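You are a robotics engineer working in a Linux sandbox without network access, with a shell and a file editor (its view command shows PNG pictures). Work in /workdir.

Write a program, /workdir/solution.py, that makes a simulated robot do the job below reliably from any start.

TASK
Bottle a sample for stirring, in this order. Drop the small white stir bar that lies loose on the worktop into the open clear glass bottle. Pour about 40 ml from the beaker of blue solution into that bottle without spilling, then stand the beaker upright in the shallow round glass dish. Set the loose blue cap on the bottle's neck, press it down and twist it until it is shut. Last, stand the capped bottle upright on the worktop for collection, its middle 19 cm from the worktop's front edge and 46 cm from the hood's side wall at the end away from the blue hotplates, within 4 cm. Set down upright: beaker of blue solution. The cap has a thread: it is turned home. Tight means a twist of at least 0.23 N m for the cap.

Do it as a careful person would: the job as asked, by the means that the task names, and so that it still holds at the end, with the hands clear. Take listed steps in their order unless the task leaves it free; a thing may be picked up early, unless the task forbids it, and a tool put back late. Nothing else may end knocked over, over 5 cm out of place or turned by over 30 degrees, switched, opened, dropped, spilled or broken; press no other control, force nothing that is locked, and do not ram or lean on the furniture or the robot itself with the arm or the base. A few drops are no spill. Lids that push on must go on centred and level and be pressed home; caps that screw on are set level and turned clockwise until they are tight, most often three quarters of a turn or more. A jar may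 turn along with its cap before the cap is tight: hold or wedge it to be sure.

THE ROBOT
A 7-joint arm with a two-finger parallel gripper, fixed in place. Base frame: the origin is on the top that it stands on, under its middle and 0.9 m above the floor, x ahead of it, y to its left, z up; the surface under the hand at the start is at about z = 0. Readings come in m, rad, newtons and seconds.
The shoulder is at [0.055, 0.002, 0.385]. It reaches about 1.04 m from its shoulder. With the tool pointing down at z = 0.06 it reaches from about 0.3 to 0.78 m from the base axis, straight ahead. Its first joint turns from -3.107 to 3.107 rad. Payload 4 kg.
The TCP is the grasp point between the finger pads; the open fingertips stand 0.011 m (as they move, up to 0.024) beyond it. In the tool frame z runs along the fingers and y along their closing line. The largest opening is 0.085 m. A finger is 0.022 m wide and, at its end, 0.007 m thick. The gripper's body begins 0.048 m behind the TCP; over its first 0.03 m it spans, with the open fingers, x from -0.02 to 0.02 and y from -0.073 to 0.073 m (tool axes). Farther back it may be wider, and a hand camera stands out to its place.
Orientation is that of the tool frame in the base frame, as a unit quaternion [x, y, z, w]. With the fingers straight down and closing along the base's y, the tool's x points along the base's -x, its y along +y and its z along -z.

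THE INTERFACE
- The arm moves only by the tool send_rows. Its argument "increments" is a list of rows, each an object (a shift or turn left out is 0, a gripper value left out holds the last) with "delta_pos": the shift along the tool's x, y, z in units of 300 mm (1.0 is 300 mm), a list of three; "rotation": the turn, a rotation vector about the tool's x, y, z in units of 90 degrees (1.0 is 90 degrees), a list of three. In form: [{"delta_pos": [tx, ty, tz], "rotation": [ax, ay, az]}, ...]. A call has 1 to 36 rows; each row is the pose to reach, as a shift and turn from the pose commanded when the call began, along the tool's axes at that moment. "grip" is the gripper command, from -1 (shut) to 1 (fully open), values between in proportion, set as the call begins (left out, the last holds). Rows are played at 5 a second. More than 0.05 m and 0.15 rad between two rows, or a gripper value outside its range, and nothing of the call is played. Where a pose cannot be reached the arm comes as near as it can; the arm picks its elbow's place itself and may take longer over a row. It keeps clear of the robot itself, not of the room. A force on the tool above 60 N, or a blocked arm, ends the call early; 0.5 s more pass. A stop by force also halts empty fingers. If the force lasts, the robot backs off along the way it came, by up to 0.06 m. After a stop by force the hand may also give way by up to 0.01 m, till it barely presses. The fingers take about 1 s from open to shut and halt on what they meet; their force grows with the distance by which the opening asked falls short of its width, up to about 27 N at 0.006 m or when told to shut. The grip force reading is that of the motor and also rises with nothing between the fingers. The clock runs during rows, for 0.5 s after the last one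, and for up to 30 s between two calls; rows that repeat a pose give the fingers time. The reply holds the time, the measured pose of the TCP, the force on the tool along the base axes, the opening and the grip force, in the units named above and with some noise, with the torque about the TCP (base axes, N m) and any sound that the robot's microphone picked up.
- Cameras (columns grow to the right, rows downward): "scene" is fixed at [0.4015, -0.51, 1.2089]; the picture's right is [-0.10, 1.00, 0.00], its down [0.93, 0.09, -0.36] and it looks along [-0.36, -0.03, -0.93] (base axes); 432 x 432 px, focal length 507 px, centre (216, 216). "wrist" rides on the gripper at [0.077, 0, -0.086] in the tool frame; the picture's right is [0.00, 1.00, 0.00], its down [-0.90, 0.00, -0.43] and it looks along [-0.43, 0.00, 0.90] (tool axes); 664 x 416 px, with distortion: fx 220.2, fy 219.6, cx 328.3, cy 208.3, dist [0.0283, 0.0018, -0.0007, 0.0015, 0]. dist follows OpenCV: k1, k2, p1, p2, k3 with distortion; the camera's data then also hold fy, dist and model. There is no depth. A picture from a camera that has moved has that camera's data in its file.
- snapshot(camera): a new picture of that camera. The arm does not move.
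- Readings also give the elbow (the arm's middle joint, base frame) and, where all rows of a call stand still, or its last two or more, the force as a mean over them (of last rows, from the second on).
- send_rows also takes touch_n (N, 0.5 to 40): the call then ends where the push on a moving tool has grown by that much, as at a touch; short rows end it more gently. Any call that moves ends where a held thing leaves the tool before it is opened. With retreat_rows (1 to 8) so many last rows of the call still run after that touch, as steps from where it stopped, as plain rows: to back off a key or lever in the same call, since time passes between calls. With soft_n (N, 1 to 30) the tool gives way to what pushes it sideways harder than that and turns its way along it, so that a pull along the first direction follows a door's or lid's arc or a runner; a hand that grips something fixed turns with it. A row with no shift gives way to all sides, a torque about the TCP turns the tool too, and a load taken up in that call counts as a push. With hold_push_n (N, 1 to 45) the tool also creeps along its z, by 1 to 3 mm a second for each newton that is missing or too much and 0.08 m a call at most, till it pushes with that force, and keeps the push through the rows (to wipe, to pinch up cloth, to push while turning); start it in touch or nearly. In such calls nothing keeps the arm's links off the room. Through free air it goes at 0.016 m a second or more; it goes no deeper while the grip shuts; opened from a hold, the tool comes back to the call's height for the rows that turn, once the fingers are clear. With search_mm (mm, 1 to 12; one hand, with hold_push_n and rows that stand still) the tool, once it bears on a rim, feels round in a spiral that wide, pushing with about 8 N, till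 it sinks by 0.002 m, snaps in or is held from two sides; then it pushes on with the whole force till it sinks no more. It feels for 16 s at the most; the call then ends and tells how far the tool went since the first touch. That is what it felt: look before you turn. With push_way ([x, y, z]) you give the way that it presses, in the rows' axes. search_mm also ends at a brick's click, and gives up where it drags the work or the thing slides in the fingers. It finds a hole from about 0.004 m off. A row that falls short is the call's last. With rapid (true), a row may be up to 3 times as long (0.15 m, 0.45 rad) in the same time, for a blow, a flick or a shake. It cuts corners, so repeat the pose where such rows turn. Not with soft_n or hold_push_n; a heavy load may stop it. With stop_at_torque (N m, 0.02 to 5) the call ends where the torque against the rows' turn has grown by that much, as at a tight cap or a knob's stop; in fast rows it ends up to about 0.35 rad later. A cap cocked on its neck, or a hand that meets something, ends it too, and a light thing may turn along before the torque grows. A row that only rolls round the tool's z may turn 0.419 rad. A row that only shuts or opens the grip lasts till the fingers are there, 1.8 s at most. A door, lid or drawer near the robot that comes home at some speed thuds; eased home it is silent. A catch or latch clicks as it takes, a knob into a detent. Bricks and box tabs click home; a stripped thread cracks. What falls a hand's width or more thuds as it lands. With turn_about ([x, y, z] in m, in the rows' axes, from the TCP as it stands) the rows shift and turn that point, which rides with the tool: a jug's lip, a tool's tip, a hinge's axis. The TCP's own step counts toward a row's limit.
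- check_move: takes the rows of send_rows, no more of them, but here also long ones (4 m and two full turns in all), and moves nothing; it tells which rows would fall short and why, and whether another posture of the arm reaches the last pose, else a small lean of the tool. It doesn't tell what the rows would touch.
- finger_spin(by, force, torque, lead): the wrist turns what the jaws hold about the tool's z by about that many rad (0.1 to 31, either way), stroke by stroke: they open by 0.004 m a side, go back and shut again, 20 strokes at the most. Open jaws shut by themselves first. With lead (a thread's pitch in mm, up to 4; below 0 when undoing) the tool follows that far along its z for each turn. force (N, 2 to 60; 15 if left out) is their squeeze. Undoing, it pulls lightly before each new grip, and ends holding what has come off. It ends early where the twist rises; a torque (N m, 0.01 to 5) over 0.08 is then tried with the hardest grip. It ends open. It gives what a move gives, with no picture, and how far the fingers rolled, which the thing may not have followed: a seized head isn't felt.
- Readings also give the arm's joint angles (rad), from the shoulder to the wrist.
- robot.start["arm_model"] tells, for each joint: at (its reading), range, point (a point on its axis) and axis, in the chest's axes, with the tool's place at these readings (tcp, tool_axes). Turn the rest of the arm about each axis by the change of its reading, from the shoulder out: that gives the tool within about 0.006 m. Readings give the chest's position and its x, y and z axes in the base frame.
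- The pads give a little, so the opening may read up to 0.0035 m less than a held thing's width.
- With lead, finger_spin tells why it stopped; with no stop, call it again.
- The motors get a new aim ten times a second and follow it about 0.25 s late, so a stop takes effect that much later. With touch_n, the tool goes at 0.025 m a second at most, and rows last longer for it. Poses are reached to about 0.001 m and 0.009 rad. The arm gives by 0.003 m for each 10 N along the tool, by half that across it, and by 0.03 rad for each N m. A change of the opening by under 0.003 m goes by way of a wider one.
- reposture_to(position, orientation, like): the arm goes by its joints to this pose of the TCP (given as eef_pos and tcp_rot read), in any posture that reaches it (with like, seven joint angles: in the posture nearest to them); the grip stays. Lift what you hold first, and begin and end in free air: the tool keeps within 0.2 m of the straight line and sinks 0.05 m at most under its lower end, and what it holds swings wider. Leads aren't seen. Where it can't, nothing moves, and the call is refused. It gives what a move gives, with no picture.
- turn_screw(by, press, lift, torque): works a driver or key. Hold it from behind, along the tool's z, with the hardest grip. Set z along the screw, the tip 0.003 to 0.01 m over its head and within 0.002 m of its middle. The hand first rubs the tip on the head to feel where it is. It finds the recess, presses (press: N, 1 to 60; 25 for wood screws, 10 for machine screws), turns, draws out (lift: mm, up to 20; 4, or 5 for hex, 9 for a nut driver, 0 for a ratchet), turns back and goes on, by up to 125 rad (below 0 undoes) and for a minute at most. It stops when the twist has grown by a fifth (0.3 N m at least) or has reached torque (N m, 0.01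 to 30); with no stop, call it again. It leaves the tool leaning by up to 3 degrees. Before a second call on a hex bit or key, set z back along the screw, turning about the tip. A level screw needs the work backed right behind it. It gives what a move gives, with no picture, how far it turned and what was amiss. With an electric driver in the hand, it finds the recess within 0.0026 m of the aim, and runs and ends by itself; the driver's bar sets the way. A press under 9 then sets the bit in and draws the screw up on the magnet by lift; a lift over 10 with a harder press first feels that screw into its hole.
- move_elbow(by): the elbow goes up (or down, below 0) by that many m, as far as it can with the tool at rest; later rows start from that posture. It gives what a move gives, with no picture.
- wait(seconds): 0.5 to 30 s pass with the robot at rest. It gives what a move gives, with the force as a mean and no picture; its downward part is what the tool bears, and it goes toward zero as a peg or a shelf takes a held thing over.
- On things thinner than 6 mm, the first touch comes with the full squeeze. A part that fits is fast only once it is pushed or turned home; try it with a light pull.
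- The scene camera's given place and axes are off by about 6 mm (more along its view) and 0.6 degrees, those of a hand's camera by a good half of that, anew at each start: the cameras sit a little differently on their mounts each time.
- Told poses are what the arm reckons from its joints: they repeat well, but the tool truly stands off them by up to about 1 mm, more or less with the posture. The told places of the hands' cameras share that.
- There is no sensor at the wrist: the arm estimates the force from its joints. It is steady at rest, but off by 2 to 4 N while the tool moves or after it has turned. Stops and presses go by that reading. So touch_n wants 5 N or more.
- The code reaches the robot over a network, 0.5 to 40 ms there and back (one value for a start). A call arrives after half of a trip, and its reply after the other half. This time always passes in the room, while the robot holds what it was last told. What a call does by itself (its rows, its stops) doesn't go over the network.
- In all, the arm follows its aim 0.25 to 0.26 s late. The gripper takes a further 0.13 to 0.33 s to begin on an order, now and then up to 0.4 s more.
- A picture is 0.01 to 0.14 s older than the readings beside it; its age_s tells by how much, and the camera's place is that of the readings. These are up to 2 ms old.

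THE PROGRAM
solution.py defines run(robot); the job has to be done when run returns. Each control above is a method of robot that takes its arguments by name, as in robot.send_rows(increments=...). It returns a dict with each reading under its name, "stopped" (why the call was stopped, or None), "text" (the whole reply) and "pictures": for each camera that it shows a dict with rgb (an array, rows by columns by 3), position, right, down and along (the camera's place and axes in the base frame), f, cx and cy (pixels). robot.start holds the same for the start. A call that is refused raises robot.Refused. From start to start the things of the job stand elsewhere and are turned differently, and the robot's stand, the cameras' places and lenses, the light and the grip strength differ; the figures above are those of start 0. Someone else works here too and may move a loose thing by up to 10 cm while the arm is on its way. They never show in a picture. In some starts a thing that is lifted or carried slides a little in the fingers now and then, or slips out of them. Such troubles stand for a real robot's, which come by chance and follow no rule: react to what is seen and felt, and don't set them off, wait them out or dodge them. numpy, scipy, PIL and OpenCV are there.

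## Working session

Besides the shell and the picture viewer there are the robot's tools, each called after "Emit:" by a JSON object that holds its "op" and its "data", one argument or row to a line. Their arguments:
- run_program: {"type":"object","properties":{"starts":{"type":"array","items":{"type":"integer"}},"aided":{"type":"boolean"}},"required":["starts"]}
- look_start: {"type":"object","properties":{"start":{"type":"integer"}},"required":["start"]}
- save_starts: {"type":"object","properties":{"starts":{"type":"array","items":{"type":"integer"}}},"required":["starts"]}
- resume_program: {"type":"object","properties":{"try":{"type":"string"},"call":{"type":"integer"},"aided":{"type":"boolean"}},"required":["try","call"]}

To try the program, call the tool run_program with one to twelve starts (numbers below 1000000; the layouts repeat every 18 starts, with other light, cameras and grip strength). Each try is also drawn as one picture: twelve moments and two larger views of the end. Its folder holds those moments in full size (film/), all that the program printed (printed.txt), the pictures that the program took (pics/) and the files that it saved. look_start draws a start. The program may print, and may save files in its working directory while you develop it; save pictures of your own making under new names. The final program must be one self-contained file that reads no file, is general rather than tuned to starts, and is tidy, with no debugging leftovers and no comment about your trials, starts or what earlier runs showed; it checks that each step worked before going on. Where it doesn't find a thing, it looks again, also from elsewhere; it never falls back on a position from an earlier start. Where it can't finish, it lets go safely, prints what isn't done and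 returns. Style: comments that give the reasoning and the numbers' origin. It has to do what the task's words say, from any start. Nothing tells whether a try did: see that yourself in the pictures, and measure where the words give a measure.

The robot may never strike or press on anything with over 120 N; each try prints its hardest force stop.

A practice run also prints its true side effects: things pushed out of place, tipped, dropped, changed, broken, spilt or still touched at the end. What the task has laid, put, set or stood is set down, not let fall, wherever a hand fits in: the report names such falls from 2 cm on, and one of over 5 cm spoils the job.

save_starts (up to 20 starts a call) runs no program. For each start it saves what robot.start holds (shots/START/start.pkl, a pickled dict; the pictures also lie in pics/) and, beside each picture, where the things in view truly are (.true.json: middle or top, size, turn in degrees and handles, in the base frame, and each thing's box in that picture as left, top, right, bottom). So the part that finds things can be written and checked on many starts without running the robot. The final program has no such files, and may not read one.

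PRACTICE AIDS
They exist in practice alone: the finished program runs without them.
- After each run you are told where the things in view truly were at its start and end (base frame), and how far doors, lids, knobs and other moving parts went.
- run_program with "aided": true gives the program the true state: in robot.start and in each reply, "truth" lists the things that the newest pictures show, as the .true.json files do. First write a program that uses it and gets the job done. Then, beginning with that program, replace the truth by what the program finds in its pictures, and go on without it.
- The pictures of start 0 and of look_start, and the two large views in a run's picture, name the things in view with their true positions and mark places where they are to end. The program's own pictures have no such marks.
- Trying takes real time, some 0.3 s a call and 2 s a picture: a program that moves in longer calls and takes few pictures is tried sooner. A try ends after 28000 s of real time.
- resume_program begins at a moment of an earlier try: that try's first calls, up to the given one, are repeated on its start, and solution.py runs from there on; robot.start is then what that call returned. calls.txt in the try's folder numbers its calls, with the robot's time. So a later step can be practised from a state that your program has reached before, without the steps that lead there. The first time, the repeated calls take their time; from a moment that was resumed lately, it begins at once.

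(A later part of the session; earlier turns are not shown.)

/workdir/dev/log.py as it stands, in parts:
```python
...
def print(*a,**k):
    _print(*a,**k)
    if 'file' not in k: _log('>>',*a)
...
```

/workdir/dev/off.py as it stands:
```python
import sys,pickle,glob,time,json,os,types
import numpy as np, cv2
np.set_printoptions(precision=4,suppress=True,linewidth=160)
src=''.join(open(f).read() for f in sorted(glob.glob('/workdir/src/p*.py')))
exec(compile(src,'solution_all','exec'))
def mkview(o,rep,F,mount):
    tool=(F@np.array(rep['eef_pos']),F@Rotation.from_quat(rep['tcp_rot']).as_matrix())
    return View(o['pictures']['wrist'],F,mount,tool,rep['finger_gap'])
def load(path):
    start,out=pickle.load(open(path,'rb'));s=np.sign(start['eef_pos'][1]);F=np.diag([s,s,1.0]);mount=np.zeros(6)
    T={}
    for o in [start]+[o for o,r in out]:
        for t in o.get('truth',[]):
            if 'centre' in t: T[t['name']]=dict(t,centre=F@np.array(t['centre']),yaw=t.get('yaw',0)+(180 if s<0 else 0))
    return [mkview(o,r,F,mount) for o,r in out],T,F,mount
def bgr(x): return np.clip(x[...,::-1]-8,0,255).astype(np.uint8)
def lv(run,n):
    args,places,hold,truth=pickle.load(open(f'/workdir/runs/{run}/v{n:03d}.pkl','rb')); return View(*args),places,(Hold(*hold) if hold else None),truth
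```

View /workdir/view/inb.png

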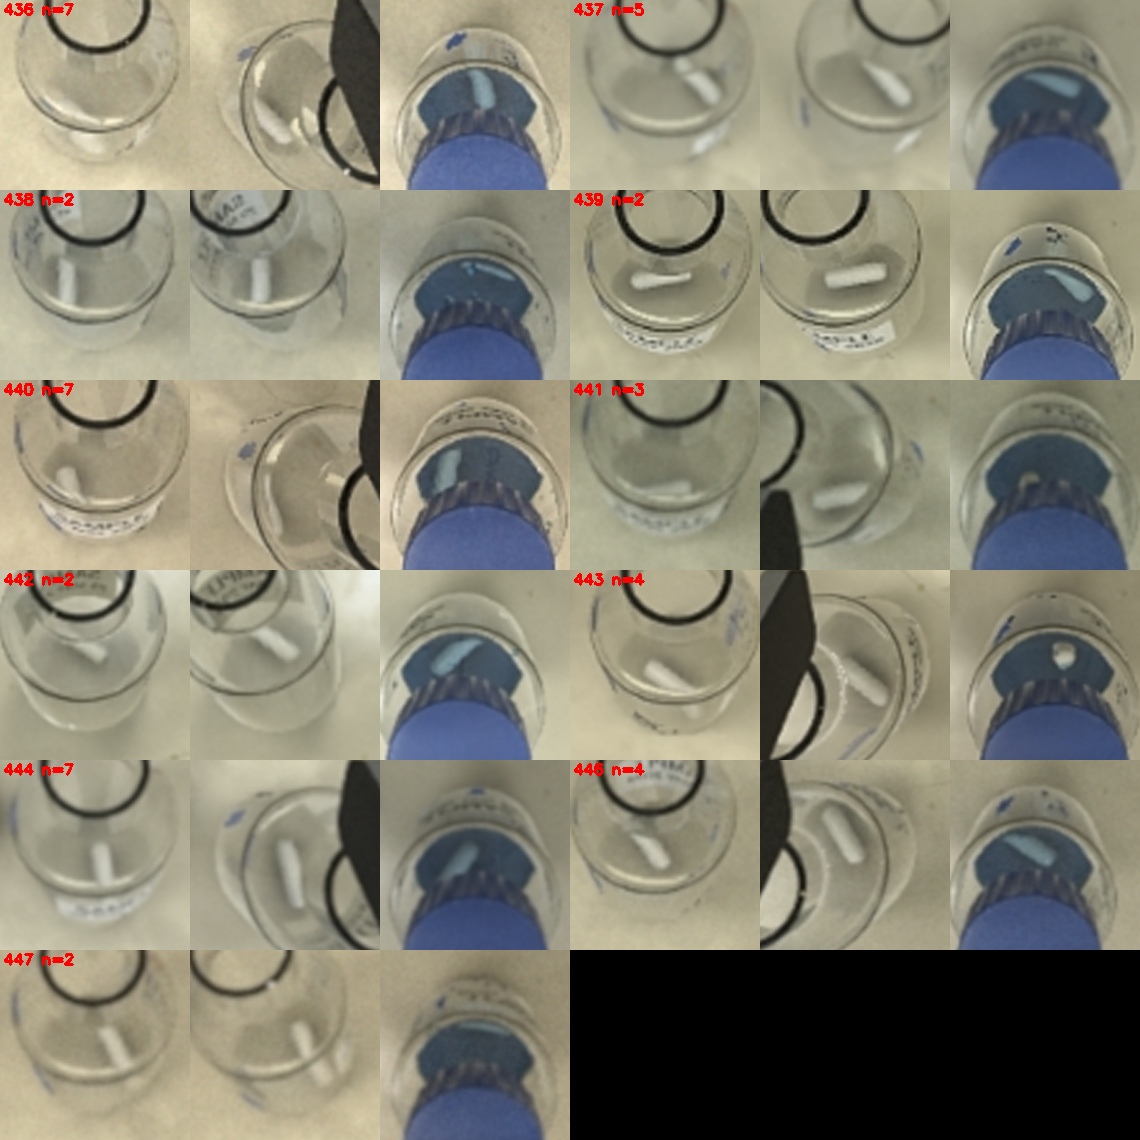

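View /workdir/runs/066_start446/film.png

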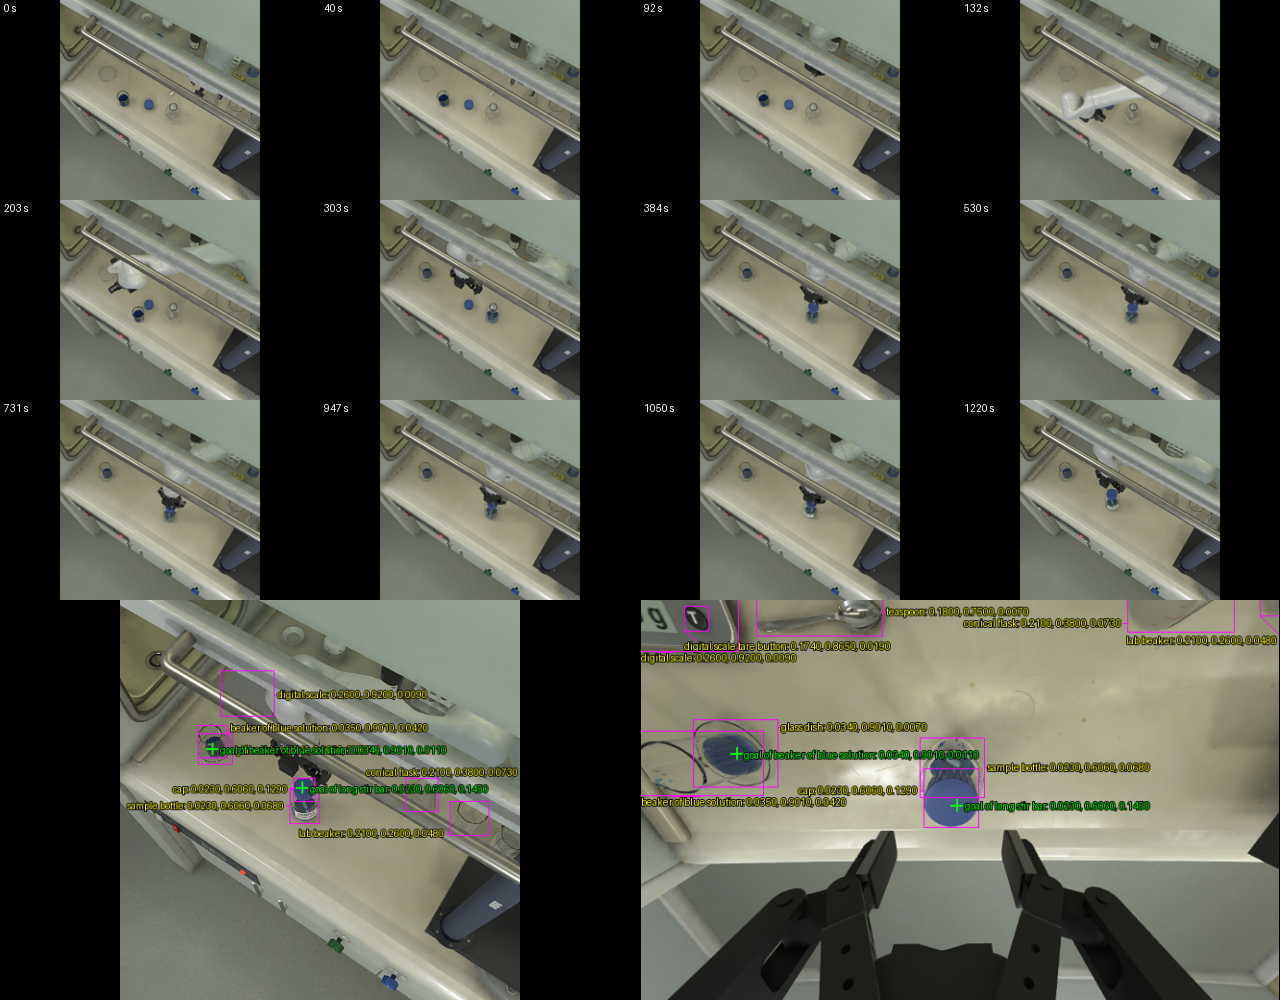

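```bash
cd /workdir && python3 - <<'EOF'
import json,glob,numpy as np
L=[l.split() for l in open('runs/066_start446/calls.txt')]
pics=sorted(glob.glob('runs/066_start446/pics/*_wrist.json'))[1:]
k=0;run=[];prev=0
for l in L:
    t=float(l[1]); 
    if l[3]=='snapshot':
        p=json.load(open(pics[k]))['position'] if k<len(pics) else None; k+=1
        if t>340 and len(run)>5: print(l[0],t,' '.join(run),np.round(p,3).tolist())
        run=[]
    else: run.append(('R' if l[3][0]=='r' else '')+'%.1f'%(t-prev))
    prev=t
EOF
sed -n 1,30p dev/replay.py; ls dev
```

```text
177 349.3 1.8 0.9 1.0 2.1 0.9 1.5 1.1 2.7 1.3 1.3 1.5 R6.9 R7.6 0.9 0.7 [0.104, 0.49, 0.301]
195 385.8 1.7 4.7 2.1 1.2 2.1 2.0 2.1 1.1 3.6 1.5 1.5 2.5 1.1 6.3 1.7 [0.102, 0.492, 0.302]
210 409.2 1.7 5.0 2.1 1.1 2.1 1.2 2.1 1.9 1.0 1.1 1.2 1.6 [0.103, 0.49, 0.3]
228 444.7 1.6 4.9 2.1 1.1 2.7 1.1 2.2 1.6 3.5 1.6 1.6 1.4 1.1 6.2 1.5 [0.103, 0.489, 0.3]
246 479.2 1.5 5.0 2.2 1.1 2.1 1.1 2.1 1.2 3.5 1.7 1.7 1.3 1.2 6.1 1.5 [0.104, 0.491, 0.301]
262 506.3 1.7 5.3 2.2 1.1 2.9 1.6 2.2 1.6 1.3 1.9 0.9 1.7 1.5 [0.101, 0.489, 0.301]
278 531.6 1.7 5.2 2.2 1.1 2.1 1.1 2.2 1.6 1.1 1.9 0.9 1.4 1.5 [0.102, 0.487, 0.302]
293 556.7 1.6 5.4 2.6 1.1 2.9 1.1 2.2 1.5 1.9 0.9 1.2 1.5 [0.102, 0.489, 0.301]
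309 584.6 1.7 5.1 2.1 1.2 2.1 1.1 2.1 1.2 2.6 1.9 0.9 2.8 1.8 [0.1, 0.493, 0.301]
327 621.6 1.6 5.1 2.1 1.2 2.1 1.1 2.1 1.6 4.1 2.2 2.2 1.6 1.1 6.2 1.5 [0.102, 0.496, 0.301]
345 656.9 1.5 5.1 2.2 1.1 2.1 1.1 2.1 1.2 3.5 1.7 1.5 2.3 1.1 6.1 1.5 [0.101, 0.5, 0.302]
360 683.1 1.6 5.3 2.8 1.7 2.7 1.2 2.1 2.0 1.9 0.9 1.2 1.5 [0.102, 0.495, 0.301]
386 716.0 1.6 5.1 2.1 1.2 2.1 1.1 2.1 1.7 0.9 1.9 1.0 1.2 1.5 [0.101, 0.501, 0.3]
402 746.2 1.8 5.2 2.1 1.1 2.1 1.2 2.1 1.6 3.6 1.9 0.9 3.9 1.5 [0.103, 0.503, 0.301]
420 787.0 1.5 5.3 2.6 1.1 2.1 1.1 2.2 1.6 4.3 1.9 0.9 1.0 1.9 R11.0 1.0 [0.004, 0.39, 0.349]
462 875.1 1.6 5.0 2.2 1.1 2.1 1.6 1.9 0.9 1.3 1.8 [0.105, 0.501, 0.301]
478 905.5 1.6 5.1 2.1 1.1 2.1 1.7 2.1 1.1 3.9 1.9 0.9 4.2 1.5 [0.109, 0.506, 0.301]
495 939.1 1.6 5.2 2.1 1.1 2.2 1.8 2.8 1.1 4.3 1.2 1.9 0.9 4.4 1.8 [0.114, 0.503, 0.302]
510 963.5 1.6 5.4 2.1 1.1 2.1 1.2 2.1 2.1 1.9 0.9 1.2 1.6 [0.118, 0.5, 0.301]
526 989.3 1.6 5.3 2.1 1.1 2.2 1.1 2.1 1.6 1.4 2.0 0.9 1.7 1.6 [0.116, 0.499, 0.301]
555 1033.0 1.6 5.2 2.1 1.1 2.1 1.2 2.1 1.1 3.5 1.7 1.6 1.3 1.1 6.1 1.5 [0.117, 0.508, 0.302]
573 1068.5 1.6 5.2 2.1 1.2 2.1 1.8 2.1 1.1 3.6 1.7 1.5 1.5 1.1 6.2 1.5 [0.118, 0.509, 0.301]
591 1104.3 1.6 5.1 2.1 1.1 2.1 1.1 2.2 1.1 3.5 1.7 1.6 1.4 1.1 7.2 1.7 [0.12, 0.512, 0.302]
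605 1122.4 3.4 1.8 0.9 2.6 0.9 0.9 1.2 1.0 1.5 1.3 1.3 [0.1, 0.606, 0.301]
655 1212.2 3.3 1.8 1.1 1.6 0.9 0.9 2.5 1.3 1.6 [0.101, 0.606, 0.302]
exec(open('/workdir/dev/off.py').read())
import re
class R:
    class Refused(Exception): pass
def job_at(run,n,q=None,views=range(1,13)):
    s=int(run.split('start')[1]); robot=R(); robot.start=pickle.load(open(f'/workdir/shots/{s}/start.pkl','rb'))
    j=Job(robot); vs=[lv(run,k)[0] for k in views]
    j.places.update(lv(run,max(views)+1)[1]); j.measure_room(vs); j.taken=dict(j.places)
    v,places,hold,truth=lv(run,n); j.places.clear(); j.places.update(places); j.hold=hold
    if hold: j.taken_from=j.taken.get(hold.name)
    if q is None:
        txt=open(f'/workdir/runs/{run}/log.txt').read(); txt=txt[:re.search(r'LOOK %d\b'%n,txt).start()]
        q=eval(re.findall(r' q (\[.*\])',txt)[-1])
    j.arm.q=np.array(q); p,r,_,_=j.arm.kin.forward(j.arm.q[None]); j.arm.pose=j.arm.aim=(p[0],r[0])
    j.arm.gap=WIDTH[hold.name] if hold else 0.085
    return j
azscan.py
base.py
dbg.py
e1.py
e2.py
e3.py
e4.py
e5.py
e6.py
e7.py
e8.py
ed.py
exp_back.py
exp_bar.py
exp_block.py
exp_fold.py
exp_out.py
exp_post.py
exp_pull.py
exp_top.py
exp_wait.py
fake.py
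iktest.py
inb.py
kin.py
log.py
measure.py
measure2.py
mk.sh
mont.py
mpics.py
off.py
overlay.py
replay.py
resume.py
shift.py
t1.py
t2.py
t3.py
t4.py
t5.py
t58.py
t6.py
t7.py
t8.py
t9.py
tbar.py
tbarmap.py
tbarw.py
tblock.py
tclut.py
tcorner.py
tfind.py
tgauge.py
tinb.py
tinb2.py
tjump.py
tmoved.py
tp10.py
tplan.py
trim.py
troom.py
tside.py
tstand.py
tstart.py
tstart2.py
tstroke.py
vm.py
```

```bash
cd /workdir && python3 - <<'EOF'
import json,glob,numpy as np,cv2
from PIL import Image
L=[l.split() for l in open('runs/066_start446/calls.txt')]
sn=[l for l in L if l[3]=='snapshot']
pics=sorted(glob.glob('runs/066_start446/pics/*_wrist.json'))[1:]
print(len(sn),len(pics))
out=[]
for l,f in list(zip(sn[::-1],pics[::-1]))[::-1]:
    if int(l[0])>=590:
        print(l[0],l[1],f[-14:-11],np.round(json.load(open(f))['position'],3).tolist())
        im=np.array(Image.open(f[:-5]+'.png').convert('RGB')); im=cv2.resize(im,(415,260),interpolation=cv2.INTER_AREA)
        cv2.putText(im,l[0]+' '+l[1],(3,16),0,0.55,(255,0,0),2); out.append(im)
sel=out[:6]+out[-9:-6]
Image.fromarray(np.vstack([np.hstack(sel[i:i+3]) for i in range(0,9,3)])).save('view/a.png')
EOF
cat dev/resume.py | head -40
```

```text
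143 143
591 1104.3 642 [0.12, 0.512, 0.302]
593 1105.5 644 [0.122, 0.511, 0.292]
605 1122.4 657 [0.1, 0.606, 0.301]
608 1125.0 660 [0.063, 0.606, 0.322]
610 1126.6 662 [0.063, 0.676, 0.32]
612 1128.4 664 [0.133, 0.605, 0.321]
616 1134.3 668 [0.019, 0.444, 0.35]
618 1137.3 670 [0.15, 0.384, 0.361]
620 1139.9 672 [-0.042, 0.544, 0.34]
622 1142.3 674 [0.178, 0.605, 0.36]
624 1144.5 676 [0.018, 0.744, 0.34]
626 1146.3 678 [0.047, 0.824, 0.33]
628 1148.8 680 [0.217, 0.784, 0.35]
631 1156.2 683 [0.258, 0.684, 0.369]
633 1158.0 685 [0.119, 0.643, 0.33]
635 1160.4 687 [0.27, 0.504, 0.38]
637 1162.5 689 [0.248, 0.324, 0.38]
639 1164.9 691 [0.118, 0.445, 0.33]
643 1196.0 696 [0.107, 0.56, 0.301]
645 1197.2 698 [0.107, 0.56, 0.29]
655 1212.2 708 [0.101, 0.606, 0.302]
656 1212.5 709 [0.101, 0.606, 0.302]
658 1214.0 711 [0.101, 0.606, 0.302]
660 1215.6 713 [0.101, 0.606, 0.302]
662 1217.2 715 [0.101, 0.606, 0.302]
664 1218.8 717 [0.101, 0.606, 0.302]

_run2=run
def run(robot):
    if 'scene' not in robot.start['pictures']:
        robot.start['pictures']['scene']=robot.snapshot(camera='scene')['pictures']['scene']
    _run2(robot)
```

View /workdir/view/a.png

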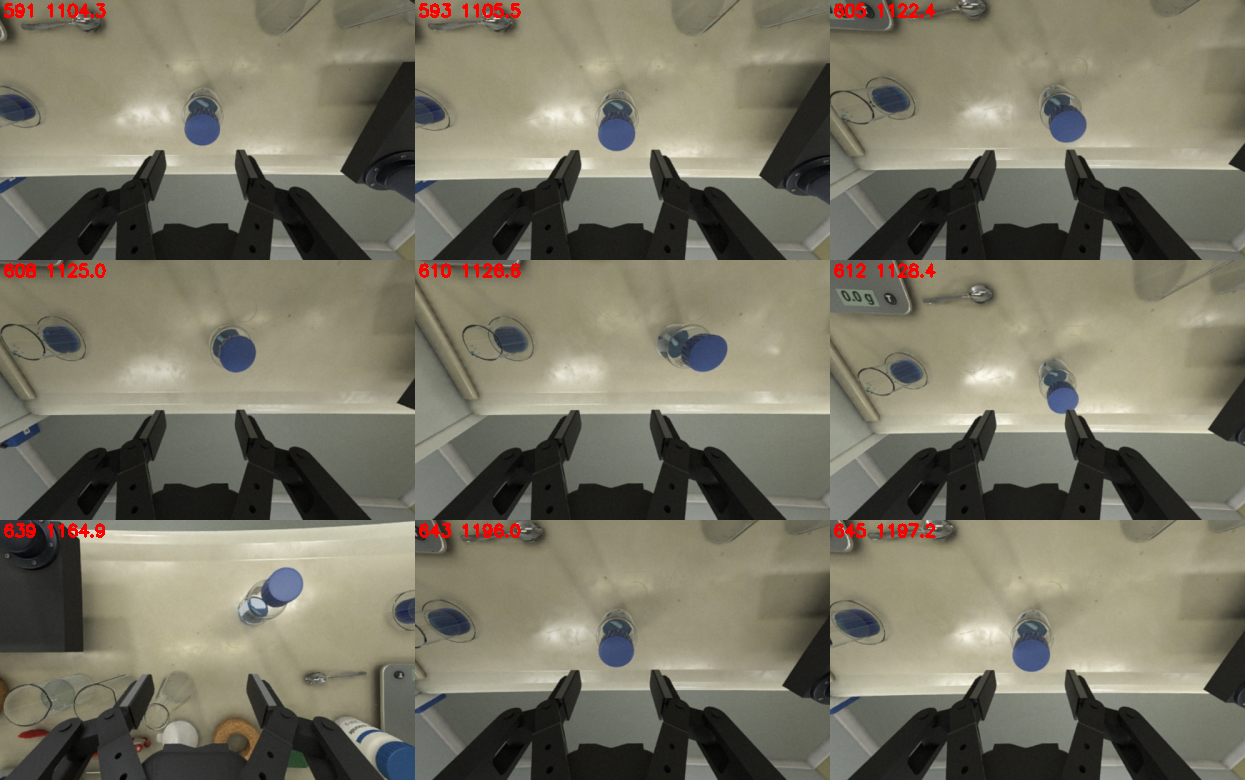

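```bash
cd /workdir && python3 - <<'EOF'
import json,glob,numpy as np
# start: bottle xy, bottle yaw0, cap yaw0, bottle yaw1, cap yaw1, end xy
D={424:((-.013,.495),-111,-90,124,96,(.022,.605)),425:((-.007,-.512),-163,90,-6,175,(-.02,-.603)),426:((.013,-.538),111,90,-82,-175,(-.022,-.603)),
427:((.021,.515),-106,-90,-44,-100,(.02,.604)),428:((.024,.49),95,-90,172,-85,(.017,.607)),429:((.011,-.524),-166,90,-12,173,(-.021,-.605)),
430:((.017,.561),-170,-90,105,103,(.022,.655)),432:((.001,-.498),71,90,-61,-24,(-.02,-.603)),433:((-.009,.526),-105,-90,-93,-150,(.022,.606)),
434:((.007,.481),-127,-90,-16,-52,(.021,.554)),435:((.021,.503),-109,-90,38,-16,(.022,.602)),436:((.022,.483),29,-90,172,-20,(.021,.604)),
437:((.009,-.49),158,90,-63,149,(-.018,-.605)),438:((.031,.496),170,-90,36,57,(.02,.606)),439:((.032,.562),-82,-90,-6,-86,(.021,.654)),
440:((.031,.51),-71,-90,85,-6,(.02,.605)),441:((.004,.521),-77,-90,64,-30,(.021,.604)),442:((-.013,.495),-111,-90,142,91,(.021,.604)),
443:((-.007,-.512),-163,90,-149,32,(-.02,-.605)),444:((.013,-.538),111,90,-83,-176,(-.022,-.606)),446:((.024,.49),95,-90,-48,48,(.023,.606)),447:((.011,-.524),-166,90,-116,68,(-.021,-.602))}
for s,(b,b0,c0,b1,c1,e) in D.items():
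    d=glob.glob(f'runs/06[56]_start{s}')[0]
    C=[json.load(open(f)) for f in sorted(glob.glob(d+'/pics/*_wrist.json'))]
    sg=np.sign(b[1]); gy={430:.66,439:.66,434:.56}.get(s,.61); cap=np.array([sg*.01,sg*(gy+.01)])
    az=lambda c:np.degrees(np.arctan2(c['right'][1],c['right'][0]))
    def tcp(c):
        R=np.array([c['right'],c['down'],c['along']]); x=R.T@[0,-.9,-.43]; z=R.T@[0,-.43,.9]
        return np.array(c['position'])-.077*x+.086*z
    i=[k for k,c in enumerate(C) if tcp(c)[2]<0.095 and np.linalg.norm(tcp(c)[:2]-cap)<0.012][-1]
    dl=(az(C[i+1])-az(C[i])+180)%360-180
    T=((b1-c1)-(b0-(c0+dl)))%360
    print(s,'hand turned %.0f'%dl,'cap vs bottle %.0f'%(T+360),'off goal %.0f mm'%(1000*np.hypot(e[0]-sg*.015,e[1]-sg*gy)))
EOF
```

```text
424 hand turned 30 cap vs bottle 439 off goal 9 mm
425 hand turned 0 cap vs bottle 432 off goal 9 mm
426 hand turned 0 cap vs bottle 432 off goal 10 mm
427 hand turned 0 cap vs bottle 432 off goal 8 mm
428 hand turned -0 cap vs bottle 432 off goal 4 mm
429 hand turned 0 cap vs bottle 431 off goal 8 mm
430 hand turned 0 cap vs bottle 442 off goal 9 mm
432 hand turned 90 cap vs bottle 432 off goal 9 mm
433 hand turned 0 cap vs bottle 432 off goal 8 mm
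434 hand turned -0 cap vs bottle 433 off goal 8 mm
435 hand turned -0 cap vs bottle 433 off goal 11 mm
436 hand turned 0 cap vs bottle 433 off goal 8 mm
437 hand turned 0 cap vs bottle 440 off goal 6 mm
438 hand turned -0 cap vs bottle 439 off goal 6 mm
439 hand turned -0 cap vs bottle 432 off goal 8 mm
440 hand turned -0 cap vs bottle 432 off goal 7 mm
441 hand turned 0 cap vs bottle 441 off goal 8 mm
442 hand turned 0 cap vs bottle 432 off goal 8 mm
443 hand turned 0 cap vs bottle 432 off goal 7 mm
444 hand turned -0 cap vs bottle 432 off goal 8 mm
446 hand turned -0 cap vs bottle 439 off goal 9 mm
447 hand turned -0 cap vs bottle 432 off goal 10 mm
```

```bash
cd /workdir && md5sum solution.py runs/065_start424/solution.py runs/066_start447/solution.py && awk 'length>120' solution.py | wc -l
```

```text
dd7e7b167c4772013a96e667b232a207  solution.py
dd7e7b167c4772013a96e667b232a207  runs/065_start424/solution.py
dd7e7b167c4772013a96e667b232a207  runs/066_start447/solution.py
0
```

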